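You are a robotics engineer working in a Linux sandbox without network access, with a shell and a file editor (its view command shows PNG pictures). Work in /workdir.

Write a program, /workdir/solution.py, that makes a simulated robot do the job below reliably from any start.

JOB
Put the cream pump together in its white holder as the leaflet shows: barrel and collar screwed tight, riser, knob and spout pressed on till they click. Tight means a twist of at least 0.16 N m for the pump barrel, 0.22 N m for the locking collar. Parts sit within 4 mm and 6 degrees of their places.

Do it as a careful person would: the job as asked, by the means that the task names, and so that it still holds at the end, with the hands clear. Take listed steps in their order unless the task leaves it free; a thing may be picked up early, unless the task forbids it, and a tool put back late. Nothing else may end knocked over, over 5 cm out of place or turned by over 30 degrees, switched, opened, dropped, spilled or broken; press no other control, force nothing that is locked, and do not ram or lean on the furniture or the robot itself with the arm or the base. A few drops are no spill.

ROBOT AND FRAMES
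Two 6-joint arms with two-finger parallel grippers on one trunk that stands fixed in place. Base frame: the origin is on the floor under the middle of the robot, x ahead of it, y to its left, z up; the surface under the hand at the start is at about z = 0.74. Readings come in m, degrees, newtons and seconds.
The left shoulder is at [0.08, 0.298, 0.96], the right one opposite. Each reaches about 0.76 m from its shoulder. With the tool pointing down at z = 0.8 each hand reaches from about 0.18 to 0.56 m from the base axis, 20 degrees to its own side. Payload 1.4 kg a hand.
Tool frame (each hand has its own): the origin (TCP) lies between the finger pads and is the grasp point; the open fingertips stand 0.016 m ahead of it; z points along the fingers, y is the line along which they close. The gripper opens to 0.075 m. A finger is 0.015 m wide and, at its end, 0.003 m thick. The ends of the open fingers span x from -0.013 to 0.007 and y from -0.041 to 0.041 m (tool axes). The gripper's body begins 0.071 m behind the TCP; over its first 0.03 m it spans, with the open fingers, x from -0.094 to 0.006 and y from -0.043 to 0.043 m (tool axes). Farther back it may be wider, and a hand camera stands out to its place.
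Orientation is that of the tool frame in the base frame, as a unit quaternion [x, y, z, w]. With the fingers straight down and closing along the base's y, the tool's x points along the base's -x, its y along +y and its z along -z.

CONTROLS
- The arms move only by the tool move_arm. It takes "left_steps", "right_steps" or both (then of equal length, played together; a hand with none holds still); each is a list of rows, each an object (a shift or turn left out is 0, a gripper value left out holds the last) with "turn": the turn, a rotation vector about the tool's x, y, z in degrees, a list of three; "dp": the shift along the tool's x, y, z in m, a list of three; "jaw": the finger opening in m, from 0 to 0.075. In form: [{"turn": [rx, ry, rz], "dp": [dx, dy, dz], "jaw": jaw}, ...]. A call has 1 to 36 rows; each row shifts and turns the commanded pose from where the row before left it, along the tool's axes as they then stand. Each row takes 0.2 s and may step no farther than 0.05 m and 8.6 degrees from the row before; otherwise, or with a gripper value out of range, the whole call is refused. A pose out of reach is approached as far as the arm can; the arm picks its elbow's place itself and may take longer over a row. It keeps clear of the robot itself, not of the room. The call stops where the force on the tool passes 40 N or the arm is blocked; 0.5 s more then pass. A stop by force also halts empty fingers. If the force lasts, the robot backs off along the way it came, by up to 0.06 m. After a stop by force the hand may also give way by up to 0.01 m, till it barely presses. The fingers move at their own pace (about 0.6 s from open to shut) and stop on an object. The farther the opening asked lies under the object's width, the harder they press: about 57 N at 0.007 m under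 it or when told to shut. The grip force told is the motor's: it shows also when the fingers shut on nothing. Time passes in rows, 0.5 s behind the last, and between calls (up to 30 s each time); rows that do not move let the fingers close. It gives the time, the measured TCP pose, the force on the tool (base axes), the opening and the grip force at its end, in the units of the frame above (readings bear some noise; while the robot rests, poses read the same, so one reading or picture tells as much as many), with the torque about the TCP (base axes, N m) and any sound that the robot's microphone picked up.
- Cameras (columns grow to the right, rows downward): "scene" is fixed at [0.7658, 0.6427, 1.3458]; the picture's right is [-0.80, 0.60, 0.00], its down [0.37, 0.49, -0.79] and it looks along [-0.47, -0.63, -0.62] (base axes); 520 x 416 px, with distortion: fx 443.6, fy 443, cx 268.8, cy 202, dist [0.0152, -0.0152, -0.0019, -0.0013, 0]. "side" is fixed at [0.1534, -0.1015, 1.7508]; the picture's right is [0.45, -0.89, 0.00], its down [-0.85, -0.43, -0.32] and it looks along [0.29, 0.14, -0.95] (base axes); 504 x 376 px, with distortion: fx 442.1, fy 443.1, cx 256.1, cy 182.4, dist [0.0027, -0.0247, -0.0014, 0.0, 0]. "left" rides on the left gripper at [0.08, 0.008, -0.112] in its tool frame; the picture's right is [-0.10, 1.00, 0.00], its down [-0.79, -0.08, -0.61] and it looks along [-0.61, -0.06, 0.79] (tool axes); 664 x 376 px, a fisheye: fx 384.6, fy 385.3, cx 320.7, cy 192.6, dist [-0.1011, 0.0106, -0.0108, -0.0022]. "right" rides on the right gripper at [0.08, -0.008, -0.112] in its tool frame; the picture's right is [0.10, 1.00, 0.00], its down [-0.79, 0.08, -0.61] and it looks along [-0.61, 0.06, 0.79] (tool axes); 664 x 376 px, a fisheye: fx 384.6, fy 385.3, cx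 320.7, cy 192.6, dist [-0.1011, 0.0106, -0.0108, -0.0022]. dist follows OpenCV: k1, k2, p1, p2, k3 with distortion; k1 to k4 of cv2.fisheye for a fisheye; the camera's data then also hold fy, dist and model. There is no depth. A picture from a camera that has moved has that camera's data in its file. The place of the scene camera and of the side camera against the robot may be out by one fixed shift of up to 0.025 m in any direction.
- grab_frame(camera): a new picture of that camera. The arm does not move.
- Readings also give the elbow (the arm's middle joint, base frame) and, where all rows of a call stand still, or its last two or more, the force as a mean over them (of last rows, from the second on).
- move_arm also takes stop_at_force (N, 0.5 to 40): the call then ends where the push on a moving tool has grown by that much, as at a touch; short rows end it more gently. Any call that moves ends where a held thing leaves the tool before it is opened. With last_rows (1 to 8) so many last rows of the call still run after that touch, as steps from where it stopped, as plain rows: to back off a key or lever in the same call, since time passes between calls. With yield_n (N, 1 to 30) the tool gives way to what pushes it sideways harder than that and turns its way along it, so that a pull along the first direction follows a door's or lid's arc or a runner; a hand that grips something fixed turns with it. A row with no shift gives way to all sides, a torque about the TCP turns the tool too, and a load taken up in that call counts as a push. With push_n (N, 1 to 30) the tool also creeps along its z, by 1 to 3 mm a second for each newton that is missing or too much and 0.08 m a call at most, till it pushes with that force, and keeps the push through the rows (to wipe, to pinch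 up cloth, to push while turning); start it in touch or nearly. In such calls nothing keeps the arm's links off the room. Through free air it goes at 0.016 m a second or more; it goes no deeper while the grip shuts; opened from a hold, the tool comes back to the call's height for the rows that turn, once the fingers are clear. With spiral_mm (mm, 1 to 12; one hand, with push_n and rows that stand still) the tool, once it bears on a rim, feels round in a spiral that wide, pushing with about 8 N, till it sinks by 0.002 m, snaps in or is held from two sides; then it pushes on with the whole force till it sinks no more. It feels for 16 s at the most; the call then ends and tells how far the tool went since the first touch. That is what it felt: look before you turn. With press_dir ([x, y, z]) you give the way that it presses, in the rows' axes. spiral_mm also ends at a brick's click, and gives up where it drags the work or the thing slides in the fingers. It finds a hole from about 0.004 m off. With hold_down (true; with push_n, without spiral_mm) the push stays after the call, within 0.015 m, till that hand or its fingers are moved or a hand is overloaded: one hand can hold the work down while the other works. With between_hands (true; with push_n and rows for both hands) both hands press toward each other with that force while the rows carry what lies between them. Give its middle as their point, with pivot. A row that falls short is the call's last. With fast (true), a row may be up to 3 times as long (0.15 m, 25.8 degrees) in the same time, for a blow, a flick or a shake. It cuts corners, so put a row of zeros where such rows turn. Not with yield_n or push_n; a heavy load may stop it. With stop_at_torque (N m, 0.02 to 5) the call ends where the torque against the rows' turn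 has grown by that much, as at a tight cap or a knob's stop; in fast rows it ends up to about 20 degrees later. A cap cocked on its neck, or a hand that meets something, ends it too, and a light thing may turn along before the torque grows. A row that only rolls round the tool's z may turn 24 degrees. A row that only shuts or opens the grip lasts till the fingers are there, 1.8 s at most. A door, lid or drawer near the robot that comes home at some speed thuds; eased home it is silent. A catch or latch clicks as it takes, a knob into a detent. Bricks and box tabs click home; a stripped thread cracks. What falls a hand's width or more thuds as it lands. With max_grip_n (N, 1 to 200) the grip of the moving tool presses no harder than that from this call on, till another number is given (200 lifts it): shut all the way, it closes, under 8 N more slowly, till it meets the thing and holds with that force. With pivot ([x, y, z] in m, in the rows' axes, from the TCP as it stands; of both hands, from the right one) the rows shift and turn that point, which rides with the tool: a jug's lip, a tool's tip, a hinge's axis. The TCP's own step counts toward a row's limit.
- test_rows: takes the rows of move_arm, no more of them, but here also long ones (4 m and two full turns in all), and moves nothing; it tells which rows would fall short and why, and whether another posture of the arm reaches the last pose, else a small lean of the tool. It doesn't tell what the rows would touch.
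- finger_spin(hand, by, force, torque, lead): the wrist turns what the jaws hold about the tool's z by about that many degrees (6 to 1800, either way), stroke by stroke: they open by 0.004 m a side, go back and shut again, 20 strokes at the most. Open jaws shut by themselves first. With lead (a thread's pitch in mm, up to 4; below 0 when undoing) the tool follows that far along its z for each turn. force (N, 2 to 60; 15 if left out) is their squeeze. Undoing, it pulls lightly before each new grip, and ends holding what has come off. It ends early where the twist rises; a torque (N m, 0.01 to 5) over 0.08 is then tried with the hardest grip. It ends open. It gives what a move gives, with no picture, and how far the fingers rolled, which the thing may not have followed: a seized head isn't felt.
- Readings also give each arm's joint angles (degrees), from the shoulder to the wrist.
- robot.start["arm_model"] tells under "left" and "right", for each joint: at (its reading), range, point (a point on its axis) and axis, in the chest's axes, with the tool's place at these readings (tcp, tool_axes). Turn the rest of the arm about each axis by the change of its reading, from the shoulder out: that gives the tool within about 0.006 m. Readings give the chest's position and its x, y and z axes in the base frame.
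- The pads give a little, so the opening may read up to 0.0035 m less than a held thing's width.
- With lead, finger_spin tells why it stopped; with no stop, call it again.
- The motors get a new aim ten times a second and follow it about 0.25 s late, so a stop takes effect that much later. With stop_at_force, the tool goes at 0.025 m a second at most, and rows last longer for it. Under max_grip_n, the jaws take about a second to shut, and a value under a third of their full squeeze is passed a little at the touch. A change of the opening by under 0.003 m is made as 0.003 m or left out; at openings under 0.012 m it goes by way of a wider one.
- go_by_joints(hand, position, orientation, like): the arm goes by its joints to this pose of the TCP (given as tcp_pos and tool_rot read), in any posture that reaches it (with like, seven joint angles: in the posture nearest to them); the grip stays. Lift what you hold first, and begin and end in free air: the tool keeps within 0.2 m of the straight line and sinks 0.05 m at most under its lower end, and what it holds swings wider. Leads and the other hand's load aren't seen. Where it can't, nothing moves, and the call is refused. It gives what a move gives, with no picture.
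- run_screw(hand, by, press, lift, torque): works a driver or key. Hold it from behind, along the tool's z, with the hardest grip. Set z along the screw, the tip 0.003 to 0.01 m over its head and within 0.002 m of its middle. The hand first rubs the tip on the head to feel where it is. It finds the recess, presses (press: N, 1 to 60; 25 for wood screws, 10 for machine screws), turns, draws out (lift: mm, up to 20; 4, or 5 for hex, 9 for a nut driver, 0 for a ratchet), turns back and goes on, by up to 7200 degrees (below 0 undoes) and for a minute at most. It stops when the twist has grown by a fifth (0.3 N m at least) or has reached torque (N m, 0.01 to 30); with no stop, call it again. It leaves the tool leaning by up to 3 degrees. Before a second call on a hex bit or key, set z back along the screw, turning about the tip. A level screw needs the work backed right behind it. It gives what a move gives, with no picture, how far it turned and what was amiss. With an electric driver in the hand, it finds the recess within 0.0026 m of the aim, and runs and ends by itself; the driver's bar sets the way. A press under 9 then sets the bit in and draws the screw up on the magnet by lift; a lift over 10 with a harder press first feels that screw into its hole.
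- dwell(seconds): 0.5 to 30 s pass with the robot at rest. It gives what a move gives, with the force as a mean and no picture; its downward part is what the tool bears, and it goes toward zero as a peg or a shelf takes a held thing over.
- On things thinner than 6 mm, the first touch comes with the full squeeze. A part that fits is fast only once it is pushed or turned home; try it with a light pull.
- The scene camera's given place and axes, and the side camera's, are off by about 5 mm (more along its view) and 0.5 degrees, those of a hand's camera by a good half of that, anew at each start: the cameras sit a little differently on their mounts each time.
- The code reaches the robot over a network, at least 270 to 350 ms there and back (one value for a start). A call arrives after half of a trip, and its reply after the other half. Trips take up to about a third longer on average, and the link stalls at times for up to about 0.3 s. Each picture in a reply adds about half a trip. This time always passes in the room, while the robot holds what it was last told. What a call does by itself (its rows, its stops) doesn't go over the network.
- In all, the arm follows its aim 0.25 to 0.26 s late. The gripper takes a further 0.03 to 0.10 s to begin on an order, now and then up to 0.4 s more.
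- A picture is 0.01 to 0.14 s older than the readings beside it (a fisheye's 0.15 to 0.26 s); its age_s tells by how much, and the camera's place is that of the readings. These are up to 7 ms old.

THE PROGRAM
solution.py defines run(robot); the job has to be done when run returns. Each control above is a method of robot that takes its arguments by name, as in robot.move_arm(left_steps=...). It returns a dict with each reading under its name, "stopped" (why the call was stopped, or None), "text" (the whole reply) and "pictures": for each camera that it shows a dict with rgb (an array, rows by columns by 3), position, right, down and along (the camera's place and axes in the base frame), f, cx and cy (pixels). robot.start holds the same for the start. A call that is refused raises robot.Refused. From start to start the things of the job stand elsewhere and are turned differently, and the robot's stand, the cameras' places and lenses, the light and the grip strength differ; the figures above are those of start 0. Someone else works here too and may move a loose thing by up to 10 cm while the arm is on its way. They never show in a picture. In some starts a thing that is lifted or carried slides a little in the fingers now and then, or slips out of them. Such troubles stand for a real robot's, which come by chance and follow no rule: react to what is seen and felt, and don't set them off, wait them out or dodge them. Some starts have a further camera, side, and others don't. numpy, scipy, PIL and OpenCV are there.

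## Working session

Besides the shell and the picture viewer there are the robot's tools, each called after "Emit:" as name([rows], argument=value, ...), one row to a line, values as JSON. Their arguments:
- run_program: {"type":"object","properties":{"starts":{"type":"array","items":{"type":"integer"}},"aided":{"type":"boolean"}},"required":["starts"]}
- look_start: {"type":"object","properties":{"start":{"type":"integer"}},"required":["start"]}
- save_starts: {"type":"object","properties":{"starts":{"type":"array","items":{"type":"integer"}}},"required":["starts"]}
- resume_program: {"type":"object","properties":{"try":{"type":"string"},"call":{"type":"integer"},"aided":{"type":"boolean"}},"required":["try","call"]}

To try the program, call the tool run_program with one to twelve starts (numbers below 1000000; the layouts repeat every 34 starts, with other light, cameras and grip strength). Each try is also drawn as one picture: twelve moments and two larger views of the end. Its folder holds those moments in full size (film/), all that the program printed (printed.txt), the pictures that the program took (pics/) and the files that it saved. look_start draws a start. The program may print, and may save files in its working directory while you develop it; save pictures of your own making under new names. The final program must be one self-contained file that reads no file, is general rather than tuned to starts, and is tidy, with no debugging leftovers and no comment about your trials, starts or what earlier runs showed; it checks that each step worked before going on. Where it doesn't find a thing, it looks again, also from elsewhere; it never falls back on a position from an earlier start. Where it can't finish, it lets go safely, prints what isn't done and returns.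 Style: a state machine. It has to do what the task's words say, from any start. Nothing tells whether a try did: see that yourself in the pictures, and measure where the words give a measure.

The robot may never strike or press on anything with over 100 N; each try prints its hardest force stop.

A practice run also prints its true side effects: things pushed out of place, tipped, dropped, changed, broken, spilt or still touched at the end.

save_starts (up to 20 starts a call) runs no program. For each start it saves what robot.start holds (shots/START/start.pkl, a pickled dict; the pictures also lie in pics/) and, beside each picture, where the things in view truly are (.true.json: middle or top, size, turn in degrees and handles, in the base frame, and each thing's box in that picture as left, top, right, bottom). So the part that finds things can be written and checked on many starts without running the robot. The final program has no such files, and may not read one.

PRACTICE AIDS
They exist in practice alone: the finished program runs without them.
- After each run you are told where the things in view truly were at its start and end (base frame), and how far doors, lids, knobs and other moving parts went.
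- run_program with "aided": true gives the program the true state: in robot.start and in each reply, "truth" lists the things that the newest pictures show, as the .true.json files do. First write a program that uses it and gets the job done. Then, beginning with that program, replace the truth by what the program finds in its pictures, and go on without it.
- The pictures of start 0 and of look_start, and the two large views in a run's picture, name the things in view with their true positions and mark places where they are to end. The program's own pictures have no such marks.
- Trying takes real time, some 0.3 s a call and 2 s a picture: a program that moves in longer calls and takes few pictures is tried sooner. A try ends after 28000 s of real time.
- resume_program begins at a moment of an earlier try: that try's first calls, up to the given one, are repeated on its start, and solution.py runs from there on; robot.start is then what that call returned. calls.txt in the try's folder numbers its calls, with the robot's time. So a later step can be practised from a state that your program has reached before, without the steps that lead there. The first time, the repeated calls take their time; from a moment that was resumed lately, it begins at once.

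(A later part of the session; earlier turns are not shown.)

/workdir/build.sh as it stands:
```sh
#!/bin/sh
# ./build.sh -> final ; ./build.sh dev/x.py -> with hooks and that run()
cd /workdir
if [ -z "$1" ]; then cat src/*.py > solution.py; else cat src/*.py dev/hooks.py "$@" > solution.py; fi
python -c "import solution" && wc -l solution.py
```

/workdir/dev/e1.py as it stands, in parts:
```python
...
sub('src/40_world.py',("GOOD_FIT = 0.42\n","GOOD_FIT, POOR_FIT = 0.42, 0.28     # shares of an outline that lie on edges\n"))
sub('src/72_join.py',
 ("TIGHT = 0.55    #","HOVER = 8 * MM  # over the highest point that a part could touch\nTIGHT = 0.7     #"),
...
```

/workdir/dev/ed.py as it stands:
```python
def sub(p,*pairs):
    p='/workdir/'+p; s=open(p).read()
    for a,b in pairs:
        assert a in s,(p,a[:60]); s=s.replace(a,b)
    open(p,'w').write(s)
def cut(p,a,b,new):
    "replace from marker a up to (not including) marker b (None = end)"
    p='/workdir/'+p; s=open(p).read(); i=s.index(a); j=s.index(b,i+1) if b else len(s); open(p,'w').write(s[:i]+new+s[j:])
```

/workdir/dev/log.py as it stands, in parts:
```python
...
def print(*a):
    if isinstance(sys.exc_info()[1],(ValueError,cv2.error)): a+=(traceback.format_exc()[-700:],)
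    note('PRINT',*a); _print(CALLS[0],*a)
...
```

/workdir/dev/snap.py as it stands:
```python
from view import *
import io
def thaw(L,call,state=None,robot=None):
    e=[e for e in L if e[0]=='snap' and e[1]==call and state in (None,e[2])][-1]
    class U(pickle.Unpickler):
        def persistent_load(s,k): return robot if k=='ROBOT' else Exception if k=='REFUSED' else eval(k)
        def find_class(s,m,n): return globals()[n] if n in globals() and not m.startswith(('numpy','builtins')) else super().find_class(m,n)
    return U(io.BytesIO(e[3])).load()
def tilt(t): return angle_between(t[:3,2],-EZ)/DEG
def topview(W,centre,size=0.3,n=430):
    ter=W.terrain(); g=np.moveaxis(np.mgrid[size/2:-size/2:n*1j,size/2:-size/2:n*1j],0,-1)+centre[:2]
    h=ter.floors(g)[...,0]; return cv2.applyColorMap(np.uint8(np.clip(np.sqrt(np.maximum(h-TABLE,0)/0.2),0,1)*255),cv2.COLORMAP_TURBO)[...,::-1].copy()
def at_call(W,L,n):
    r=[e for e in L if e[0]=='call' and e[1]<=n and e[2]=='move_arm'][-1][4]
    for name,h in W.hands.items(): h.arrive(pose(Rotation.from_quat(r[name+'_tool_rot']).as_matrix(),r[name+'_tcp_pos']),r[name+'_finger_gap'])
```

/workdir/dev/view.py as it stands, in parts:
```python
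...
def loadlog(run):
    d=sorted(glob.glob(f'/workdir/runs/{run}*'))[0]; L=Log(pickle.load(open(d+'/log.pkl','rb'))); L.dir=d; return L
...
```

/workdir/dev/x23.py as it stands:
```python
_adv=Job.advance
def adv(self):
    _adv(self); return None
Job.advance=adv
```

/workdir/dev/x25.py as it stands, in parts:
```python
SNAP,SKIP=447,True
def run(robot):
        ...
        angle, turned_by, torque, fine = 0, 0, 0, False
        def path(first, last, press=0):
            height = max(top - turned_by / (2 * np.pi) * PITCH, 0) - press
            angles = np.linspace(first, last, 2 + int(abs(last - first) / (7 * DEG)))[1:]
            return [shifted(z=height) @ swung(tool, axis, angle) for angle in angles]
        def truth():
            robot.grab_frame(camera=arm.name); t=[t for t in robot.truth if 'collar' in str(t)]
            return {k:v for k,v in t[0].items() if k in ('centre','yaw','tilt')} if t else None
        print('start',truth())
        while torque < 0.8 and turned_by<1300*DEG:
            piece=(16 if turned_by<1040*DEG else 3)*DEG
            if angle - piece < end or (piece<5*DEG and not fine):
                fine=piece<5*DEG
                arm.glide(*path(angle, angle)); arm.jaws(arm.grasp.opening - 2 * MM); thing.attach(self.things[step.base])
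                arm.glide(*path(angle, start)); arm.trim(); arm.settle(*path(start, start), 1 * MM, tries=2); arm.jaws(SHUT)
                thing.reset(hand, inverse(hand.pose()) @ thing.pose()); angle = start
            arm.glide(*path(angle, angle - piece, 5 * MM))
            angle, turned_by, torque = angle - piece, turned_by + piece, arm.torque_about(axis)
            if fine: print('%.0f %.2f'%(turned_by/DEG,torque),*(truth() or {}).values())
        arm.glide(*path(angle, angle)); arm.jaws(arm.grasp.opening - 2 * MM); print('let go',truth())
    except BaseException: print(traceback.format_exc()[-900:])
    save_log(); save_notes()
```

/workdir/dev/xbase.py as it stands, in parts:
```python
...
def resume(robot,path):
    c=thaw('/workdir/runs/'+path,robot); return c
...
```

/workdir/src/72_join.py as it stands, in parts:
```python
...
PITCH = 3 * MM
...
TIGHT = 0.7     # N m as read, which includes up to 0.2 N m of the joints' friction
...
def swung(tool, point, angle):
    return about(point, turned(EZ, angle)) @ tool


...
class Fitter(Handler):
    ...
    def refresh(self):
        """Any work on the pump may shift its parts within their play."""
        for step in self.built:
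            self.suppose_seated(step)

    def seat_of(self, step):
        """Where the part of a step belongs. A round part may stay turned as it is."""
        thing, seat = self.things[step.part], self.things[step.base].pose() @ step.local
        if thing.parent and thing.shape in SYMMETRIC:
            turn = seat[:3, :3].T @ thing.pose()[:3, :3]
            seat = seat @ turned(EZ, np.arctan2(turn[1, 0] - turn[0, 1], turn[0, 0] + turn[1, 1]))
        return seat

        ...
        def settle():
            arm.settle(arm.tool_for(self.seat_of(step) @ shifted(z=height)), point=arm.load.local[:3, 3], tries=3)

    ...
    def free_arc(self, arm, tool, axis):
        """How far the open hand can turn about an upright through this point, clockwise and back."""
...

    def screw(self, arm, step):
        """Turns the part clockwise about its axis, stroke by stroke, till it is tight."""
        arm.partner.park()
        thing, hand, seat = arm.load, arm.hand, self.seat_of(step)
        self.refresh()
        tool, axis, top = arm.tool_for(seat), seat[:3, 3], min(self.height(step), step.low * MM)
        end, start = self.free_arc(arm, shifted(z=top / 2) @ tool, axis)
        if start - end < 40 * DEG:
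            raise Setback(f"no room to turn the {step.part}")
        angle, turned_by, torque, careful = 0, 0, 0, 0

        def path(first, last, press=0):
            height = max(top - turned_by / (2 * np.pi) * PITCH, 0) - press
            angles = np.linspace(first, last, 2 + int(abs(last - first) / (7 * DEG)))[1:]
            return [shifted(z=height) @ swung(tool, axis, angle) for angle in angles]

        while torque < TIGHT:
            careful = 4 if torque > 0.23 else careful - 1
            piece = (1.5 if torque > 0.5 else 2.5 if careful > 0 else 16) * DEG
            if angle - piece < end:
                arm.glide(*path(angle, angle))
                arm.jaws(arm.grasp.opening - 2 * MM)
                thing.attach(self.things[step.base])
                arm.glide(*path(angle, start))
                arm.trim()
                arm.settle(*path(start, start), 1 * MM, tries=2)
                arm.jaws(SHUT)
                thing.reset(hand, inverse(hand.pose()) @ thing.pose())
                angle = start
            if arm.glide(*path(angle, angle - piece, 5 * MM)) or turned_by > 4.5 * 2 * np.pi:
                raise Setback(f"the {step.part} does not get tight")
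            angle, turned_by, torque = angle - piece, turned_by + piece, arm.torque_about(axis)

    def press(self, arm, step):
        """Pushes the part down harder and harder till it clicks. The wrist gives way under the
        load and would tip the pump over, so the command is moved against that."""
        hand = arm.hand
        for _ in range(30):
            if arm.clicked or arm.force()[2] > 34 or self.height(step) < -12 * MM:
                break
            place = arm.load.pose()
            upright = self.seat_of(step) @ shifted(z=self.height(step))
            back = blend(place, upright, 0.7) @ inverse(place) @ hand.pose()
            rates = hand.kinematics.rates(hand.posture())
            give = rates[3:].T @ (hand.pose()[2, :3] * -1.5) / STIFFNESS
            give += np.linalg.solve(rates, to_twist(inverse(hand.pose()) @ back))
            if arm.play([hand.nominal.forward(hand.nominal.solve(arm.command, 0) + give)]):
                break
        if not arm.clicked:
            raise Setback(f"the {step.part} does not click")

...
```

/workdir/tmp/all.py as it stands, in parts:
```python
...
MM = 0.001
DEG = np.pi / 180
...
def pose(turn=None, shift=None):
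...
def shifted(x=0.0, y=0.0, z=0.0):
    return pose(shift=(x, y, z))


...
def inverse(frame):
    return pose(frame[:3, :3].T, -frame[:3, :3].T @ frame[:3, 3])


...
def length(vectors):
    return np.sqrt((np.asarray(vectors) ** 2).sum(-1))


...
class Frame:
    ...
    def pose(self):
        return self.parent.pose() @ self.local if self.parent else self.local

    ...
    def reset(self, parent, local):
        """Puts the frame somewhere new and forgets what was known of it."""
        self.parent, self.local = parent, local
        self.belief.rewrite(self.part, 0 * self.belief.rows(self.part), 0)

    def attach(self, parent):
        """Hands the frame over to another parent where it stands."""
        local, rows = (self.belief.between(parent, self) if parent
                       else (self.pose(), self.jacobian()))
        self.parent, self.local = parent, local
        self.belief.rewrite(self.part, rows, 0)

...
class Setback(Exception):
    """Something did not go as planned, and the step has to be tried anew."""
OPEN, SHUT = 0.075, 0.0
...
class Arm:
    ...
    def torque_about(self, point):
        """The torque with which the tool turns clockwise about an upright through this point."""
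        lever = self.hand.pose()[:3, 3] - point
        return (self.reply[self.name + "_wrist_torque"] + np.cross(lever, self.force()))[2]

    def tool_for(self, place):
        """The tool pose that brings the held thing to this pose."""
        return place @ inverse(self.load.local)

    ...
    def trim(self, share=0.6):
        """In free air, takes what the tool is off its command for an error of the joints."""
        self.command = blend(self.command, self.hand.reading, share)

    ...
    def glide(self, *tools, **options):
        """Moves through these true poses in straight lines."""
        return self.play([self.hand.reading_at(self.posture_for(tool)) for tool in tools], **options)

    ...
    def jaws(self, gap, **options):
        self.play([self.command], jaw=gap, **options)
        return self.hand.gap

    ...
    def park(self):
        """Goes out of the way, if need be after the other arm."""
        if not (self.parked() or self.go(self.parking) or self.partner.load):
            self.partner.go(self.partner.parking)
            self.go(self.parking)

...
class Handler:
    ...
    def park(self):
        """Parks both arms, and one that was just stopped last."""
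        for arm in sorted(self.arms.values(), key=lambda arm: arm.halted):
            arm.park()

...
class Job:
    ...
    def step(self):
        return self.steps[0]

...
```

Emit:
resume_program(try="041_start104", call=447, aided=true)

```text
start 104: the program ran to its end; ended at 1043 s after 179 calls; force stops 0; side effects: none; picture: runs/043_start104/film.png
truly, at the start (base frame, m): valve body middle [0.208, 0.12, 0.76], turned 82.0 degrees; valve ball middle [0.43, 0.278, 0.755], turned -12.0 degrees; valve ball middle [0.389, 0.223, 0.755], turned 179.0 degrees; return spring middle [0.275, -0.072, 0.767], turned 178.0 degrees; pump plunger middle [0.413, 0.052, 0.777], turned 55.0 degrees; cover plate middle [0.227, -0.223, 0.754], turned 83.0 degrees; pump barrel middle [0.253, 0.017, 0.76], turned 174.0 degrees; riser tube middle [0.342, -0.287, 0.808], turned -100.0 degrees; locking collar middle [0.57, -0.338, 0.75], turned 48.0 degrees; pump knob middle [0.463, -0.346, 0.752], turned 136.0 degrees; pump spout middle [0.329, -0.361, 0.779], turned -100.0 degrees; drying board middle [0.292, -0.278, 0.76], turned -100.0 degrees; drying board middle [0.367, 0.232, 0.752], turned -100.0 degrees; leaflet middle [0.633, -0.014, 0.873], turned -80.0 degrees
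truly, at the end (base frame, m): valve body middle [0.388, -0.049, 0.768], turned -91.0 degrees; return spring middle [0.389, -0.021, 0.805], turned 122.0 degrees; pump plunger middle [0.388, -0.02, 0.87], turned 113.0 degrees; cover plate middle [0.227, -0.223, 0.754], turned 83.0 degrees; pump barrel middle [0.388, -0.02, 0.819], turned 97.0 degrees; riser tube middle [0.388, -0.084, 0.835], turned -73.0 degrees; locking collar middle [0.388, -0.02, 0.867], turned 93.0 degrees; pump knob middle [0.463, -0.346, 0.752], turned 136.0 degrees; pump spout middle [0.329, -0.361, 0.779], turned -100.0 degrees; leaflet middle [0.633, -0.014, 0.873], turned -80.0 degrees; green plug middle [0.2, 0.508, 0.747], turned -90.0 degrees; red plug middle [0.284, 0.508, 0.747], turned -90.0 degrees; blue plug middle [0.242, 0.578, 0.747], turned -90.0 degrees; drying board middle [0.367, 0.232, 0.752], turned -100.0 degrees; yellow plug middle [0.326, 0.578, 0.747], turned -90.0 degrees; drying board middle [0.292, -0.278, 0.76], turned -100.0 degrees
491 start {'centre': [0.389, -0.02, 0.876], 'yaw': 93.0, 'tilt': 0}
589 1043 0.10 [0.388, -0.02, 0.868] 138.0 0
591 1046 0.14 [0.389, -0.019, 0.868] 135.0 0
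593 1049 0.15 [0.388, -0.02, 0.867] 132.0 0
595 1052 0.11 [0.389, -0.019, 0.867] 129.0 0
597 1055 0.12 [0.388, -0.02, 0.867] 126.0 0
599 1058 0.04 [0.388, -0.02, 0.867] 123.0 0
601 1061 0.11 [0.388, -0.02, 0.867] 120.0 0
603 1064 0.20 [0.388, -0.02, 0.867] 117.0 0
605 1067 0.17 [0.388, -0.02, 0.867] 114.0 0
607 1070 0.14 [0.388, -0.02, 0.867] 111.0 0
609 1073 0.21 [0.388, -0.02, 0.867] 108.0 0
611 1076 0.26 [0.388, -0.019, 0.867] 106.0 0
613 1079 0.33 [0.388, -0.02, 0.867] 102.0 0
615 1082 0.35 [0.389, -0.02, 0.867] 100.0 0
617 1085 0.36 [0.389, -0.02, 0.867] 97.0 0
619 1088 0.40 [0.389, -0.019, 0.867] 94.0 0
621 1091 0.69 [0.388, -0.02, 0.867] 93.0 0
623 1094 0.96 [0.388, -0.02, 0.867] 92.0 0
626 let go {'centre': [0.388, -0.02, 0.867], 'yaw': 93.0, 'tilt': 0}
```

```bash
cd /workdir && sed -i "s/^SNAP,SKIP=.*/SNAP,SKIP=507,False/" dev/x25.py && ./build.sh dev/log.py dev/x25.py
```

```text
2710 solution.py
```

Emit:
resume_program(try="041_start104", call=507, aided=true)

```text
start 104: the program ran to its end; ended at 1128 s after 175 calls; force stops 0; side effects: none; picture: runs/044_start104/film.png
truly, at the start (base frame, m): valve body middle [0.208, 0.12, 0.76], turned 82.0 degrees; valve ball middle [0.43, 0.278, 0.755], turned -12.0 degrees; valve ball middle [0.389, 0.223, 0.755], turned 179.0 degrees; return spring middle [0.275, -0.072, 0.767], turned 178.0 degrees; pump plunger middle [0.413, 0.052, 0.777], turned 55.0 degrees; cover plate middle [0.227, -0.223, 0.754], turned 83.0 degrees; pump barrel middle [0.253, 0.017, 0.76], turned 174.0 degrees; riser tube middle [0.342, -0.287, 0.808], turned -100.0 degrees; locking collar middle [0.57, -0.338, 0.75], turned 48.0 degrees; pump knob middle [0.463, -0.346, 0.752], turned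 136.0 degrees; pump spout middle [0.329, -0.361, 0.779], turned -100.0 degrees; drying board middle [0.292, -0.278, 0.76], turned -100.0 degrees; drying board middle [0.367, 0.232, 0.752], turned -100.0 degrees; leaflet middle [0.633, -0.014, 0.873], turned -80.0 degrees
truly, at the end (base frame, m): valve body middle [0.388, -0.049, 0.768], turned -91.0 degrees; pump plunger middle [0.388, -0.02, 0.87], turned 109.0 degrees; cover plate middle [0.388, -0.05, 0.851], turned -90.0 degrees; pump barrel middle [0.388, -0.02, 0.819], turned 97.0 degrees; riser tube middle [0.388, -0.084, 0.835], turned -73.0 degrees; locking collar middle [0.388, -0.02, 0.867], turned 82.0 degrees; pump knob middle [0.463, -0.346, 0.752], turned 136.0 degrees; pump spout middle [0.329, -0.361, 0.779], turned -100.0 degrees; leaflet middle [0.633, -0.014, 0.873], turned -80.0 degrees; green plug middle [0.2, 0.508, 0.747], turned -90.0 degrees; red plug middle [0.284, 0.508, 0.747], turned -90.0 degrees; blue plug middle [0.242, 0.578, 0.747], turned -90.0 degrees; drying board middle [0.367, 0.232, 0.752], turned -100.0 degrees; yellow plug middle [0.326, 0.578, 0.747], turned -90.0 degrees; drying board middle [0.292, -0.278, 0.76], turned -100.0 degrees
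548 start {'centre': [0.388, -0.019, 0.876], 'yaw': 93.0, 'tilt': 0}
641 1043 0.11 [0.388, -0.02, 0.868] 136.0 0
643 1046 0.11 [0.388, -0.02, 0.868] 133.0 0
645 1049 0.05 [0.388, -0.02, 0.868] 129.0 0
647 1052 0.08 [0.388, -0.02, 0.868] 127.0 0
649 1055 0.08 [0.388, -0.02, 0.867] 123.0 0
651 1058 0.09 [0.388, -0.02, 0.868] 120.0 0
653 1061 0.10 [0.388, -0.02, 0.867] 117.0 0
655 1064 0.09 [0.388, -0.02, 0.867] 114.0 0
657 1067 0.04 [0.388, -0.02, 0.867] 111.0 0
659 1070 0.09 [0.388, -0.02, 0.867] 108.0 0
661 1073 0.11 [0.388, -0.02, 0.867] 105.0 0
663 1076 0.08 [0.388, -0.02, 0.867] 102.0 0
665 1079 0.09 [0.388, -0.019, 0.867] 99.0 0
667 1082 0.09 [0.388, -0.02, 0.867] 96.0 0
669 1085 0.09 [0.388, -0.02, 0.867] 93.0 0
671 1088 0.18 [0.388, -0.019, 0.867] 90.0 0
673 1091 0.35 [0.388, -0.02, 0.867] 88.0 0
675 1094 0.39 [0.388, -0.02, 0.867] 86.0 0
677 1097 0.64 [0.388, -0.02, 0.867] 84.0 0
679 1100 0.95 [0.388, -0.02, 0.867] 82.0 0
682 let go {'centre': [0.388, -0.02, 0.867], 'yaw': 82.0, 'tilt': 0}
```

```bash
cd /workdir/dev && python - <<'E'
from view import *
import os
for run in sorted(os.listdir('../runs')):
    if run[:3] not in ('035','037','041'): continue
    try: L=loadlog(run)
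    except Exception: continue
    cur=[];part='';row=run+' '
    for e in L:
        if e[0]=='note' and e[2].startswith('== fasten'): part=e[2].split()[2]; cur=[]
        if e[0]=='torque': cur.append((e[1],e[2]))
        if e[0]=='note' and '< screw' in e[2]:
            ang=0;careful=0;t=0;A=[];n=0;last=0
            for c,x in cur:
                careful=4 if t>0.23 else careful-1
                ang+=1.5 if t>0.5 else 2.5 if careful>0 else 16; t=x; A.append((ang,x)); n+=c!=last+1; last=c
            row+=' | %s grips %2d '%(part[:3],n)+' '.join('%.0f:%.0f'%(a,x*100) for a,x in A[-9:] if a>1050)
    print(row[:230])
E
```

```text
035_start61  | bar grips 38 1178:40 1180:64 1182:33 1184:37 1187:28 1190:6 1192:8 1194:67 1196:87
035_start62  | bar grips 10 1056:10 1072:25 1074:32 1077:37 1080:36 1082:36 1084:82 | col grips 11 1074:38 1076:9 1079:1 1082:8 1084:14 1100:28 1102:46 1105:60 1106:77
035_start63 
035_start64  | bar grips  8 1072:25 1074:27 1077:29 1080:33 1082:32 1084:41 1087:34 1090:36 1092:73 | col grips  6 1056:13 1072:14 1088:10 1104:83
035_start65 
035_start66  | bar grips 34 1074:33 1077:31 1080:30 1082:36 1084:39 1087:14 1090:24 1092:58 1094:93 | col grips  6 1056:9 1072:8 1088:14 1104:105
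035_start67  | bar grips  8 1077:25 1080:27 1082:6 1084:23 1087:19 1090:36 1092:33 1094:32 1097:73 | col grips  6 
035_start73  | bar grips  8 1082:34 1084:42 1087:38 1090:39 1092:58 1094:23 1096:24 1098:66 1100:84 | col grips  6 1056:12 1072:8 1088:32 1090:41 1093:61 1094:70
035_start76  | bar grips  8 1051:12 1067:17 1083:38 1086:41 1088:44 1090:39 1093:81 | col grips  6 1056:18 1072:15 1088:19 1104:48 1106:58 1108:54 1110:63 1111:58 1112:73
035_start77  | bar grips  6 1072:26 1074:23 1077:32 1080:35 1082:35 1084:37 1087:29 1090:64 1091:78 | col grips  6 1056:8 1072:9 1088:9 1104:100
035_start79  | bar grips  8 1056:16 1072:30 1074:34 1077:36 1080:39 1082:111 | col grips  6 1056:8 1072:11 1088:10 1104:73
035_start82  | bar grips  8 1056:-3 1072:28 1074:30 1077:41 1080:40 1082:44 1084:40 1087:128 | col grips  6 1056:15 1072:14 1088:14 1104:63 1106:76
037_start83  | bar grips  8 1082:40 1084:68 1086:69 1088:54 1089:35 1092:33 1094:15 1096:30 1099:82 | col grips  8 1056:11 1072:11 1088:16 1104:79
037_start84  | bar grips  8 1084:39 1087:34 1090:51 1091:67 1092:21 1095:13 1098:7 1100:35 1102:82 | col grips  8 1084:31 1087:30 1090:32 1092:39 1094:44 1097:49 1100:57 1101:59 1102:73
037_start85  | bar grips  8 1072:35 1074:23 1077:28 1080:30 1082:36 1084:43 1087:39 1090:54 1091:73 | col grips  9 1056:13 1072:13 1088:10 1104:78
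037_start86  | bar grips  6 1056:9 1072:28 1074:24 1077:24 1080:39 1082:38 1084:35 1087:37 1090:78 | col grips  8 1056:10 1072:14 1088:14 1104:92
037_start87  | bar grips  8 1056:19 1072:40 1074:45 1077:42 1080:38 1082:88 | col grips  9 1056:15 1072:13 1088:18 1104:85
037_start90  | bar grips  7 1152:9 1168:8 1184:17 1200:37 1202:36 1205:32 1208:38 1210:60 1212:74 | col grips  8 1056:15 1072:12 1088:20 1104:54 1106:72
037_start92  | bar grips  8 1056:11 1072:21 1088:26 1090:31 1093:35 1096:38 1098:41 1100:41 1103:79 | col grips  7 1157:64 1158:47 1161:43 1164:29 1166:39 1168:56 1170:58 1172:69 1173:75
037_start93  | bar grips  6 1056:18 1072:36 1074:36 1077:41 1080:52 1081:66 1082:85
037_start94  | bar grips 18 1056:12 1072:24 1074:29 1077:32 1080:41 1082:38 1084:42 1087:69 1088:94 | col grips  9 1056:13 1072:12 1088:34 1090:26 1093:39 1096:51 1097:64 1098:77
037_start95  | bar grips 36 1056:11 1072:11 1088:11 1104:11 1120:21 1136:41 1138:36 1141:51 1142:80
037_start97 
037_start99  | bar grips  8 1088:-5 1104:8 1120:5 1136:38 1138:36 1141:39 1144:70 1145:67 1146:76 | col grips  6 1066:15 1082:23 1098:29 1100:42 1103:45 1106:57 1107:63 1108:66 1110:77
041_start102  | bar grips  6 1056:7 1072:21 1088:40 1090:39 1093:36 1096:72 | col grips  8 1056:10 1072:13 1088:29 1090:33 1093:49 1096:73
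041_start103  | bar grips  9 1056:23 1072:35 1074:34 1077:41 1080:72 | col grips  7 
041_start104  | bar grips  8 1056:13 1072:16 1088:36 1090:41 1093:39 1096:44 1098:41 1100:53 1102:91 | col grips  6 1056:11 1072:10 1088:10 1104:72
041_start105  | bar grips  6 1072:26 1074:26 1077:28 1080:35 1082:32 1084:38 1087:36 1090:53 1091:80 | col grips  8 1056:10 1072:11 1088:14 1104:118
041_start106  | bar grips  6 1056:13 1072:19 1088:34 1090:31 1093:39 1096:77 | col grips  6 1056:14 1072:16 1088:22 1104:73
041_start107  | bar grips  8 1056:15 1072:32 1074:30 1077:34 1080:35 1082:37 1084:87 | col grips  6 1056:13 1072:6 1088:16 1104:75
041_start111  | bar grips  6 1056:10 1072:20 1088:31 1090:25 1093:65 1094:90 | col grips  6 1056:10 1072:10 1088:15 1104:82
041_start116  | bar grips  8 1056:14 1072:35 1074:41 1077:43 1080:41 1082:43 1084:70 | col grips  6 1056:12 1072:14 1088:14 1104:74
041_start127  | bar grips  6 1056:16 1072:28 1074:37 1077:31 1080:37 1082:47 1084:96 | col grips  6 1056:13 1072:13 1088:14 1104:80
041_start129  | bar grips 35 1056:12 1072:15 1088:30 1090:29 1093:35 1096:34 1098:69 1100:84 | col grips  6 1056:12 1072:11 1088:10 1104:76
041_start131 
041_start133  | bar grips  8 1056:9 1072:28 1074:30 1077:28 1080:37 1082:40 1084:40 1087:42 1090:72 | col grips  6 1056:5 1072:2 1088:11 1104:116
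```

```bash
cd /workdir && python - <<'E'
s=open('dev/x25.py').read()
s=s.replace("""return {k:v for k,v in t[0].items() if k in ('centre','yaw','tilt')} if t else None""","""c=[t for t in robot.truth if 'cover' in str(t)]
            return '%.0f %d%d%d'%(t[0]['yaw'],*[round(z*1e3)%10 for z in (t[0]['foot_top_z'][0],t[0]['centre'][2],t[0]['foot_top_z'][1])])+(' c%s,%d%d'%(c[0]['tilt'],*[round(z*1e3)%10 for z in c[0]['foot_top_z']]) if c and not SKIP else '')""")
s=s.replace("piece=(16 if turned_by<1040*DEG else 3)*DEG","piece=(16 if turned_by<920*DEG else 4 if torque<0.25 else 2)*DEG")
s=s.replace("arm.glide(*path(angle, angle - piece, 5 * MM))","arm.glide(*path(angle, angle - piece, (0 if fine else 5) * MM))")
s=s.replace("""if fine: print('%.0f %.2f'%(turned_by/DEG,torque),*(truth() or {}).values())""","""if fine: out.append('%.0f/%.2f/%s'%(turned_by/DEG,torque,truth()))""")
s=s.replace("print('start',truth())","print('start',truth()); out=[]").replace("print('let go',truth())","print(' | '.join(out)); print('let go',truth())").replace("torque < 0.8","torque < 1.0")
open('dev/x25.py','w').write(s)
E
./build.sh dev/log.py dev/x25.py
```

```text
2711 solution.py
```

Emit:
resume_program(try="041_start104", call=507, aided=true)

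```text
start 104: the program ran to its end; ended at 1179 s after 256 calls; force stops 0; side effects: pump cover is still touched; picture: runs/045_start104/film.png
truly, at the start (base frame, m): valve body middle [0.208, 0.12, 0.76], turned 82.0 degrees; valve ball middle [0.43, 0.278, 0.755], turned -12.0 degrees; valve ball middle [0.389, 0.223, 0.755], turned 179.0 degrees; return spring middle [0.275, -0.072, 0.767], turned 178.0 degrees; pump plunger middle [0.413, 0.052, 0.777], turned 55.0 degrees; cover plate middle [0.227, -0.223, 0.754], turned 83.0 degrees; pump barrel middle [0.253, 0.017, 0.76], turned 174.0 degrees; riser tube middle [0.342, -0.287, 0.808], turned -100.0 degrees; locking collar middle [0.57, -0.338, 0.75], turned 48.0 degrees; pump knob middle [0.463, -0.346, 0.752], turned 136.0 degrees; pump spout middle [0.329, -0.361, 0.779], turned -100.0 degrees; drying board middle [0.292, -0.278, 0.76], turned -100.0 degrees; drying board middle [0.367, 0.232, 0.752], turned -100.0 degrees; leaflet middle [0.633, -0.014, 0.873], turned -80.0 degrees
truly, at the end (base frame, m): valve body middle [0.388, -0.049, 0.768], turned -90.0 degrees; pump plunger middle [0.388, -0.019, 0.87], turned 110.0 degrees; cover plate middle [0.388, -0.05, 0.851], turned -92.0 degrees; pump barrel middle [0.388, -0.02, 0.819], turned 97.0 degrees; riser tube middle [0.388, -0.084, 0.835], turned -73.0 degrees; locking collar middle [0.388, -0.02, 0.867], turned 75.0 degrees; pump knob middle [0.463, -0.346, 0.752], turned 136.0 degrees; pump spout middle [0.329, -0.361, 0.779], turned -100.0 degrees; leaflet middle [0.633, -0.014, 0.873], turned -80.0 degrees; green plug middle [0.2, 0.508, 0.747], turned -90.0 degrees; red plug middle [0.284, 0.508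, 0.747], turned -90.0 degrees; drying board middle [0.367, 0.232, 0.752], turned -100.0 degrees; yellow plug middle [0.326, 0.578, 0.747], turned -90.0 degrees; drying board middle [0.292, -0.278, 0.76], turned -100.0 degrees
556 start 92 666 c11,17
762 932/0.11/-113 899 c0,48 | 936/0.08/-118 899 c0,48 | 940/0.11/-122 889 c0,47 | 944/0.08/-126 888 c0,47 | 948/0.13/-130 899 c0,48 | 952/0.15/-133 899 c0,48 | 956/0.16/-137 889 c0,47 | 960/0.17/-141 889 c0,48 | 964/0.17/-145 888 c0,47 | 968/0.12/-149 888 c0,47 | 972/0.19/-153 888 c0,48 | 976/0.19/-157 888 c0,47 | 980/0.20/-160 888 c0,47 | 984/0.26/-164 888 c0,47 | 986/0.17/-166 888 c0,47 | 990/0.16/-170 888 c0,47 | 994/0.23/-174 888 c0,47 | 998/0.20/-178 888 c0,47 | 1002/0.20/178 888 c0,47 | 1006/0.16/175 888 c0,47 | 1010/0.17/171 888 c0,47 | 1014/0.19/167 888 c0,47 | 1018/0.26/163 888 c0,47 | 1020/0.27/161 888 c0,47 | 1022/0.18/159 888 c0,47 | 1026/0.33/155 888 c0,47 | 1028/0.26/154 888 c0,47 | 1030/0.28/152 888 c0,47 | 1032/0.26/149 888 c0,47 | 1034/0.27/148 888 c0,47 | 1036/0.27/146 888 c0,47 | 1038/0.29/144 888 c0,47 | 1040/0.33/142 888 c0,47 | 1042/0.31/140 888 c0,48 | 1044/0.22/138 888 c0,47 | 1048/0.25/134 788 c1,48 | 1050/0.22/132 788 c0,48 | 1054/0.23/128 788 c0,48 | 1058/0.27/124 788 c0,48 | 1060/0.24/122 788 c0,48 | 1064/0.30/118 788 c0,48 | 1066/0.27/116 788 c0,48 | 1068/0.31/114 778 c0,47 | 1070/0.32/112 788 c0,48 | 1072/0.33/110 778 c0,48 | 1074/0.24/108 778 c0,48 | 1078/0.23/105 788 c1,48 | 1082/0.21/101 778 c1,48 | 1086/0.24/97 778 c1,48 | 1090/0.26/93 778 c1,48 | 1092/0.23/91 778 c1,48 | 1096/0.35/87 777 c0,48 | 1098/0.46/85 777 c0,48 | 1100/0.57/84 777 c0,48 | 1102/0.62/82 778 c0,48 | 1104/0.72/81 778 c0,48 | 1106/0.83/79 778 c1,48 | 1108/0.98/78 778 c1,48 | 1110/0.93/77 778 c1,49 | 1112/0.96/76 778 c1,49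 | 1114/1.04/74 788 c1,49
763 let go 75 777 c0,47
```

```bash
cd /workdir && sed -i "s/^SNAP,SKIP=.*/SNAP,SKIP=447,True/" dev/x25.py && ./build.sh dev/log.py dev/x25.py
```

```text
2711 solution.py
```

Emit:
resume_program(try="041_start104", call=447, aided=true)

```text
start 104: the program ran to its end; ended at 1073 s after 232 calls; force stops 0; side effects: none; picture: runs/046_start104/film.png
truly, at the start (base frame, m): valve body middle [0.208, 0.12, 0.76], turned 82.0 degrees; valve ball middle [0.43, 0.278, 0.755], turned -12.0 degrees; valve ball middle [0.389, 0.223, 0.755], turned 179.0 degrees; return spring middle [0.275, -0.072, 0.767], turned 178.0 degrees; pump plunger middle [0.413, 0.052, 0.777], turned 55.0 degrees; cover plate middle [0.227, -0.223, 0.754], turned 83.0 degrees; pump barrel middle [0.253, 0.017, 0.76], turned 174.0 degrees; riser tube middle [0.342, -0.287, 0.808], turned -100.0 degrees; locking collar middle [0.57, -0.338, 0.75], turned 48.0 degrees; pump knob middle [0.463, -0.346, 0.752], turned 136.0 degrees; pump spout middle [0.329, -0.361, 0.779], turned -100.0 degrees; drying board middle [0.292, -0.278, 0.76], turned -100.0 degrees; drying board middle [0.367, 0.232, 0.752], turned -100.0 degrees; leaflet middle [0.633, -0.014, 0.873], turned -80.0 degrees
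truly, at the end (base frame, m): valve body middle [0.388, -0.049, 0.768], turned -91.0 degrees; pump plunger middle [0.388, -0.02, 0.87], turned 109.0 degrees; cover plate middle [0.227, -0.223, 0.754], turned 83.0 degrees; pump barrel middle [0.388, -0.02, 0.819], turned 97.0 degrees; riser tube middle [0.388, -0.084, 0.835], turned -73.0 degrees; locking collar middle [0.388, -0.02, 0.867], turned 93.0 degrees; pump knob middle [0.463, -0.346, 0.752], turned 136.0 degrees; pump spout middle [0.329, -0.361, 0.779], turned -100.0 degrees; leaflet middle [0.633, -0.014, 0.873], turned -80.0 degrees; green plug middle [0.2, 0.508, 0.747], turned -90.0 degrees; red plug middle [0.284, 0.508, 0.747], turned -90.0 degrees; drying board middle [0.367, 0.232, 0.752], turned -100.0 degrees; yellow plug middle [0.326, 0.578, 0.747], turned -90.0 degrees; drying board middle [0.292, -0.278, 0.76], turned -100.0 degrees
496 start 93 666
678 932/0.08/-111 899 | 936/0.06/-115 888 | 940/0.13/-119 888 | 944/0.10/-123 888 | 948/0.09/-127 889 | 952/0.12/-131 888 | 956/0.10/-136 888 | 960/0.13/-139 888 | 964/0.08/-143 888 | 968/0.14/-148 888 | 972/0.08/-152 888 | 976/0.11/-155 888 | 980/0.12/-160 888 | 984/0.10/-164 888 | 988/0.08/-167 888 | 992/0.11/-172 888 | 996/0.10/-176 888 | 1000/0.11/-179 888 | 1004/0.09/177 888 | 1008/0.12/173 888 | 1012/0.12/169 888 | 1016/0.10/165 888 | 1020/0.07/161 888 | 1024/0.10/157 888 | 1028/0.10/153 888 | 1032/0.11/149 888 | 1036/0.12/145 888 | 1040/0.10/141 888 | 1044/0.10/137 788 | 1048/0.06/133 788 | 1052/0.13/129 788 | 1056/0.11/125 778 | 1060/0.09/121 777 | 1064/0.18/117 777 | 1068/0.26/113 777 | 1070/0.22/112 777 | 1074/0.28/108 777 | 1076/0.33/106 777 | 1078/0.32/105 777 | 1080/0.32/103 777 | 1082/0.29/101 777 | 1084/0.32/99 777 | 1086/0.30/98 777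 | 1088/0.36/95 777 | 1090/0.32/93 777 | 1092/0.51/93 777 | 1094/0.77/93 777 | 1096/0.94/93 778 | 1098/1.21/92 778
679 let go 93 777
```

```bash
cd /workdir && python - <<'E'
s=open('dev/x25.py').read()
s=s.replace("piece=(16 if turned_by<920*DEG else 4 if torque<0.25 else 2)*DEG","piece=4*DEG; fine=True")
s=s.replace("(0 if fine else 5) * MM","5*MM").replace("turned_by<1300*DEG","turned_by<215*DEG")
s=s.replace("out.append('%.0f/%.2f/%s'%(turned_by/DEG,torque,truth()))","out.append(truth())")
open('dev/x26.py','w').write(s)
E
./build.sh dev/log.py dev/x26.py
```

```text
2711 solution.py
```

Emit:
resume_program(try="041_start104", call=447, aided=true)

```text
start 104: the program ran to its end; ended at 944 s after 159 calls; force stops 0; side effects: none; picture: runs/047_start104/film.png
truly, at the start (base frame, m): valve body middle [0.208, 0.12, 0.76], turned 82.0 degrees; valve ball middle [0.43, 0.278, 0.755], turned -12.0 degrees; valve ball middle [0.389, 0.223, 0.755], turned 179.0 degrees; return spring middle [0.275, -0.072, 0.767], turned 178.0 degrees; pump plunger middle [0.413, 0.052, 0.777], turned 55.0 degrees; cover plate middle [0.227, -0.223, 0.754], turned 83.0 degrees; pump barrel middle [0.253, 0.017, 0.76], turned 174.0 degrees; riser tube middle [0.342, -0.287, 0.808], turned -100.0 degrees; locking collar middle [0.57, -0.338, 0.75], turned 48.0 degrees; pump knob middle [0.463, -0.346, 0.752], turned 136.0 degrees; pump spout middle [0.329, -0.361, 0.779], turned -100.0 degrees; drying board middle [0.292, -0.278, 0.76], turned -100.0 degrees; drying board middle [0.367, 0.232, 0.752], turned -100.0 degrees; leaflet middle [0.633, -0.014, 0.873], turned -80.0 degrees
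truly, at the end (base frame, m): valve body middle [0.389, -0.048, 0.768], turned -90.0 degrees; pump plunger middle [0.388, -0.019, 0.87], turned 112.0 degrees; cover plate middle [0.227, -0.223, 0.754], turned 83.0 degrees; pump barrel middle [0.389, -0.019, 0.819], turned 97.0 degrees; riser tube middle [0.389, -0.083, 0.835], turned -72.0 degrees; locking collar middle [0.389, -0.019, 0.874], turned -120.0 degrees; pump knob middle [0.463, -0.346, 0.752], turned 136.0 degrees; pump spout middle [0.329, -0.361, 0.779], turned -100.0 degrees; leaflet middle [0.633, -0.014, 0.873], turned -80.0 degrees; green plug middle [0.2, 0.508, 0.747], turned -90.0 degrees; red plug middle [0.284, 0.508, 0.747], turned -90.0 degrees; blue plug middle [0.242, 0.578, 0.747], turned -90.0 degrees; drying board middle [0.367, 0.232, 0.752], turned -100.0 degrees; yellow plug middle [0.326, 0.578, 0.747], turned -90.0 degrees; drying board middle [0.292, -0.278, 0.76], turned -100.0 degrees
489 start 93 666
605 89 666 | 85 666 | 81 666 | 77 666 | 73 666 | 69 666 | 65 666 | 61 666 | 57 666 | 53 666 | 49 666 | 45 666 | 42 666 | 37 666 | 34 666 | 30 666 | 25 566 | 21 566 | 17 566 | 14 566 | 9 566 | 5 566 | 1 566 | -2 556 | -6 556 | -10 555 | -14 555 | -18 555 | -21 555 | -24 555 | -28 555 | -32 555 | -37 555 | -41 555 | -45 555 | -49 555 | -53 555 | -57 555 | -61 555 | -65 555 | -69 555 | -73 555 | -77 555 | -81 555 | -85 555 | -88 555 | -92 555 | -97 555 | -100 455 | -104 455 | -108 445 | -112 444 | -116 444 | -120 444
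606 let go -120 444
```

```bash
cd /workdir && sed -i "s/^SNAP,SKIP=.*/SNAP,SKIP=507,False/" dev/x26.py && ./build.sh dev/log.py dev/x26.py
```

```text
2711 solution.py
```

Emit:
resume_program(try="041_start104", call=507, aided=true)

```text
start 104: the program ran to its end; ended at 1038 s after 165 calls; force stops 0; side effects: none; picture: runs/048_start104/film.png
truly, at the start (base frame, m): valve body middle [0.208, 0.12, 0.76], turned 82.0 degrees; valve ball middle [0.43, 0.278, 0.755], turned -12.0 degrees; valve ball middle [0.389, 0.223, 0.755], turned 179.0 degrees; return spring middle [0.275, -0.072, 0.767], turned 178.0 degrees; pump plunger middle [0.413, 0.052, 0.777], turned 55.0 degrees; cover plate middle [0.227, -0.223, 0.754], turned 83.0 degrees; pump barrel middle [0.253, 0.017, 0.76], turned 174.0 degrees; riser tube middle [0.342, -0.287, 0.808], turned -100.0 degrees; locking collar middle [0.57, -0.338, 0.75], turned 48.0 degrees; pump knob middle [0.463, -0.346, 0.752], turned 136.0 degrees; pump spout middle [0.329, -0.361, 0.779], turned -100.0 degrees; drying board middle [0.292, -0.278, 0.76], turned -100.0 degrees; drying board middle [0.367, 0.232, 0.752], turned -100.0 degrees; leaflet middle [0.633, -0.014, 0.873], turned -80.0 degrees
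truly, at the end (base frame, m): valve body middle [0.389, -0.048, 0.768], turned -90.0 degrees; pump plunger middle [0.388, -0.019, 0.87], turned 112.0 degrees; cover plate middle [0.389, -0.049, 0.849], turned -92.0 degrees; pump barrel middle [0.389, -0.019, 0.819], turned 97.0 degrees; riser tube middle [0.389, -0.083, 0.835], turned -72.0 degrees; locking collar middle [0.389, -0.019, 0.874], turned -122.0 degrees; pump knob middle [0.463, -0.346, 0.752], turned 136.0 degrees; pump spout middle [0.329, -0.361, 0.779], turned -100.0 degrees; leaflet middle [0.633, -0.014, 0.873], turned -80.0 degrees; green plug middle [0.2, 0.508, 0.747], turned -90.0 degrees; red plug middle [0.284, 0.508, 0.747], turned -90.0 degrees; blue plug middle [0.242, 0.578, 0.747], turned -90.0 degrees; drying board middle [0.367, 0.232, 0.752], turned -100.0 degrees; yellow plug middle [0.326, 0.578, 0.747], turned -90.0 degrees; drying board middle [0.292, -0.278, 0.76], turned -100.0 degrees
555 start 92 666 c11,17
671 89 666 c11,17 | 85 666 c10,17 | 81 666 c11,17 | 77 666 c11,17 | 73 666 c10,17 | 69 666 c10,17 | 65 666 c10,17 | 61 666 c10,17 | 58 666 c11,17 | 53 666 c11,17 | 49 666 c11,17 | 46 666 c11,17 | 42 666 c11,17 | 38 666 c11,17 | 34 666 c11,17 | 29 666 c11,17 | 25 666 c11,17 | 21 666 c11,17 | 17 566 c11,17 | 13 566 c11,17 | 9 556 c11,17 | 5 556 c11,17 | 2 556 c11,17 | -3 556 c11,17 | -7 555 c10,17 | -11 555 c10,17 | -15 555 c10,27 | -19 555 c10,17 | -22 555 c10,17 | -26 555 c10,17 | -30 555 c10,17 | -35 555 c10,17 | -39 555 c10,27 | -43 555 c10,27 | -47 555 c10,17 | -50 555 c10,17 | -55 555 c10,27 | -59 555 c10,26 | -63 555 c10,26 | -67 555 c10,26 | -70 555 c10,26 | -74 555 c10,26 | -78 555 c10,26 | -83 555 c10,26 | -86 555 c10,26 | -90 555 c10,26 | -94 555 c9,26 | -98 455 c9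,36 | -102 455 c9,36 | -106 455 c9,36 | -110 445 c9,36 | -114 445 c9,36 | -117 445 c9,36 | -122 445 c9,35
672 let go -122 444 c9,36
```

```bash
cd /workdir
cd dev && python - <<'E'
from ed import *
cut('src/72_join.py','    def screw(self, arm, step):','    def press(self, arm, step):','''    def screw(self, arm, step):
        """Turns the part clockwise about its axis, stroke by stroke. What it clamps may bind on the
        way and comes free when the grip is renewed, so it has to get tight twice at one angle."""
        arm.partner.park()
        thing, hand, seat = arm.load, arm.hand, self.seat_of(step)
        self.refresh()
        tool, axis, top = arm.tool_for(seat), seat[:3, 3], min(self.height(step), step.low * MM)
        end, start = self.free_arc(arm, shifted(z=top / 2) @ tool, axis)
        if start - end < 40 * DEG:
            raise Setback(f"no room to turn the {step.part}")
        angle, turned_by, torque, careful, tight_at = 0, 0, 0, 0, -np.inf

        def height():
            return max(top - turned_by / (2 * np.pi) * PITCH, 0)

        def path(first, last, press=0):
            angles = np.linspace(first, last, 2 + int(abs(last - first) / (7 * DEG)))[1:]
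            return [shifted(z=height() - press) @ swung(tool, axis, angle) for angle in angles]

        while torque < TIGHT or turned_by - tight_at > 25 * DEG:
            careful = 4 if torque > 0.23 else careful - 1
            piece = (1.5 if torque > 0.5 else 2.5 if careful > 0 else 7 if height() < 0.2 * MM else 16) * DEG
            if torque >= TIGHT:
                tight_at = turned_by
            if torque >= TIGHT or angle - piece < end:
                arm.glide(*path(angle, angle))
                arm.jaws(arm.grasp.opening - 2 * MM)
                thing.attach(self.things[step.base])
                arm.glide(*path(angle, start))
                arm.trim()
                arm.settle(*path(start, start), 1 * MM, tries=2)
                arm.jaws(SHUT)
                thing.reset(hand, inverse(hand.pose()) @ thing.pose())
                angle = start
            if arm.glide(*path(angle, angle - piece, 5 * MM)) or turned_by > 4.5 * 2 * np.pi:
                raise Setback(f"the {step.part} does not get tight")
            angle, turned_by, torque = angle - piece, turned_by + piece, arm.torque_about(axis)

''')
E
cat mock.py | head -70
```

```text
"mock.py RUN : happy-path dry run from the first plan snapshot, with a perfect robot"
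from snap import *
class Robot:
    Refused=KeyError
    def __init__(s): s.n=0; s.turn=0
    def bind(s,job):
        s.job=job; s.P={n:a.command.copy() for n,a in job.fitter.arms.items()}; s.gap={n:a.hand.gap for n,a in job.fitter.arms.items()}
    def grab_frame(s,camera):
        s.n+=1; h=s.job.world.hands[camera]; c=s.P[camera]@h.mount
        return {'pictures':{camera:{**s.pic[camera],'position':c[:3,3],'right':c[:3,0],'down':c[:3,1],'along':c[:3,2]}}}
    def move_arm(s,**k):
        s.n+=1; r={'stopped':None,'text':'','heard':''}; job=s.job
        for n in s.P:
            for row in k.get(n+'_steps',[]):
                assert length(row['dp'])<=0.05 and length(row['turn'])<=8.6,row
                s.P[n]=s.P[n]@from_twist(np.r_[np.array(row['turn'])*DEG,row['dp']])
                if 'jaw' in row: s.gap[n]=row['jaw'] if row['jaw']>0 else (job.fitter.arms[n].grasp.width if job.fitter.arms[n].load else job.carry.grasp.width)
            r.update({n+'_tcp_pos':s.P[n][:3,3].copy(),n+'_tool_rot':Rotation.from_matrix(s.P[n][:3,:3]).as_quat(),n+'_finger_gap':s.gap[n],n+'_force':[0,0,0],n+'_wrist_torque':np.array([0,0,0.]),n+'_finger_force':50})
        st=[f.name for f in traceback.extract_stack()]
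        if 'screw' in st:
            s.turn+=1
            if s.turn>75: r[job.arm.name+'_wrist_torque']=np.array([0,0,0.3+0.05*(s.turn-75)])
        else: s.turn=0
        if 'press' in st: r['heard']='snap'
        return r
import traceback
def fit(self,sights,wobble): return [Fit(seen(v.camera,t),np.diag(1/spread(0.5,0.3)**2),30,50) for v,t in sights]
World.fit=fit
import lib
lib.spot_ball=lambda w,v,b,place,reach:(9,place); lib.gleam=lambda *a:50
if __name__=='__main__':
  for run in sys.argv[1:]:
    L=loadlog(run); n=next(e[1] for e in L if e[0]=='snap' and e[2]=='plan'); R=Robot(); job=thaw(L,n,'plan',R); R.bind(job); job.troubles=(Setback,)
    R.pic=start_of(0)['pictures']
    for a in job.fitter.arms.values(): a.parking=np.array([45*a.hand.side,-12,108,66,0,0])*DEG
    Handler.survey=lambda s,variety: None
    job.start=job.plan; job.PATIENCE=1; t0=time.time(); out=[]; _p=print
    print=lambda *a: out.append(' '.join(map(str,a)).replace(' is in place.','').replace('The ',''))
    try: job.run()
    finally: print=_p; print(run,R.n,'%.0fs'%(time.time()-t0),', '.join(out))
```

```bash
cd /workdir && ./build.sh && (cd dev && python mock.py 032_start34 2>&1 | tail -2) && cat > dev/r.sh <<'E'
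#!/bin/sh
# dev/r.sh RUN CALL STATE [extra files] : resume build
cd /workdir; echo "RESUME=('$1',$2,'$3')" > tmp/resume.py; shift 3; ./build.sh dev/log.py tmp/resume.py "$@"
E
chmod +x dev/r.sh && dev/r.sh 041_start103 578 fasten dev/x23.py
```

```text
2566 solution.py
The pump is together.
032_start34 476 29s 
2683 solution.py
```

Emit:
resume_program(try="041_start103", call=578)

```text
start 103: the program ran to its end; ended at 1213 s after 184 calls; force stops 0; side effects: none; picture: runs/049_start103/film.png
truly, at the start (base frame, m): valve body middle [0.315, 0.19, 0.766], turned -165.0 degrees; valve ball middle [0.352, 0.359, 0.755], turned -92.0 degrees; valve ball middle [0.297, 0.274, 0.747], turned -29.0 degrees; return spring middle [0.452, 0.234, 0.775], turned 152.0 degrees; pump plunger middle [0.657, 0.212, 0.777], turned 141.0 degrees; cover plate middle [0.358, -0.433, 0.751], turned -155.0 degrees; pump barrel middle [0.347, -0.005, 0.76], turned -97.0 degrees; riser tube middle [0.476, -0.263, 0.808], turned -87.0 degrees; locking collar middle [0.389, -0.105, 0.75], turned 9.0 degrees; pump knob middle [0.437, -0.177, 0.76], turned -9.0 degrees; pump spout middle [0.48, -0.338, 0.779], turned -87.0 degrees; drying board middle [0.426, -0.266, 0.76], turned -87.0 degrees; drying board middle [0.441, 0.262, 0.752], turned -88.0 degrees; leaflet middle [0.712, -0.137, 0.873], turned -111.0 degrees
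truly, at the end (base frame, m): valve body middle [0.488, 0.001, 0.768], turned -91.0 degrees; valve ball middle [0.488, -0.033, 0.763], turned 109.0 degrees; valve ball middle [0.488, 0.03, 0.769], turned -121.0 degrees; return spring middle [0.487, 0.03, 0.805], turned 164.0 degrees; pump plunger middle [0.488, 0.031, 0.87], turned 123.0 degrees; cover plate middle [0.487, -0.001, 0.851], turned -91.0 degrees; pump barrel middle [0.488, 0.03, 0.819], turned -166.0 degrees; riser tube middle [0.488, -0.034, 0.835], turned -70.0 degrees; locking collar middle [0.488, 0.03, 0.867], turned 22.0 degrees; pump knob middle [0.437, -0.177, 0.76], turned -9.0 degrees; pump spout middle [0.48, -0.338, 0.779], turned -87.0 degrees; drying board middle [0.441, 0.262, 0.752], turned -88.0 degrees; leaflet middle [0.712, -0.137, 0.873], turned -111.0 degrees; drying board middle [0.426, -0.266, 0.76], turned -87.0 degrees; yellow price ticket middle [0.45, -0.729, 0.77], turned -90.0 degrees
762 The collar is in place.
```

```bash
cd /workdir && dev/r.sh 041_start131 82 plan dev/x23.py; cat > dev/tq3.py <<'E'
"tq3.py RUNS : end of each screwing as angle:torque, | = new grip"
from view import *
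import os
for run in sorted(r for r in os.listdir('../runs') if r.startswith(tuple(sys.argv[1:]))):
    L=loadlog(run); C={e[1]:e for e in L if e[0]=='call'}; cur=[]; part=''
    for e in L:
        if e[0]=='note' and e[2].startswith('== fasten'): part=e[2].split()[2]; cur=[]
        if e[0]=='torque': cur.append((e[1],e[2]))
        if e[0]=='note' and '< screw' in e[2]:
            ang=0;last=0;out=[]
            for c,x in cur:
                rows=C[c][3].get('left_steps') or C[c][3]['right_steps']; ang+=sum(length(r['turn']) for r in rows)
                out.append(('| ' if c!=last+1 else '')+('%.0f:'%ang if x>=0.7 else '')+'%.0f'%(x*100)); last=c
            i=next(k for k,(c,x) in enumerate(cur) if x>0.25); o=out[max(i-1,0):]
            print(run[4:],part[:3],' '.join(o if len(o)<34 else [t for t in o[:-20] if ':' in t]+['..']+o[-20:]))
E
```

```text
2683 solution.py
```

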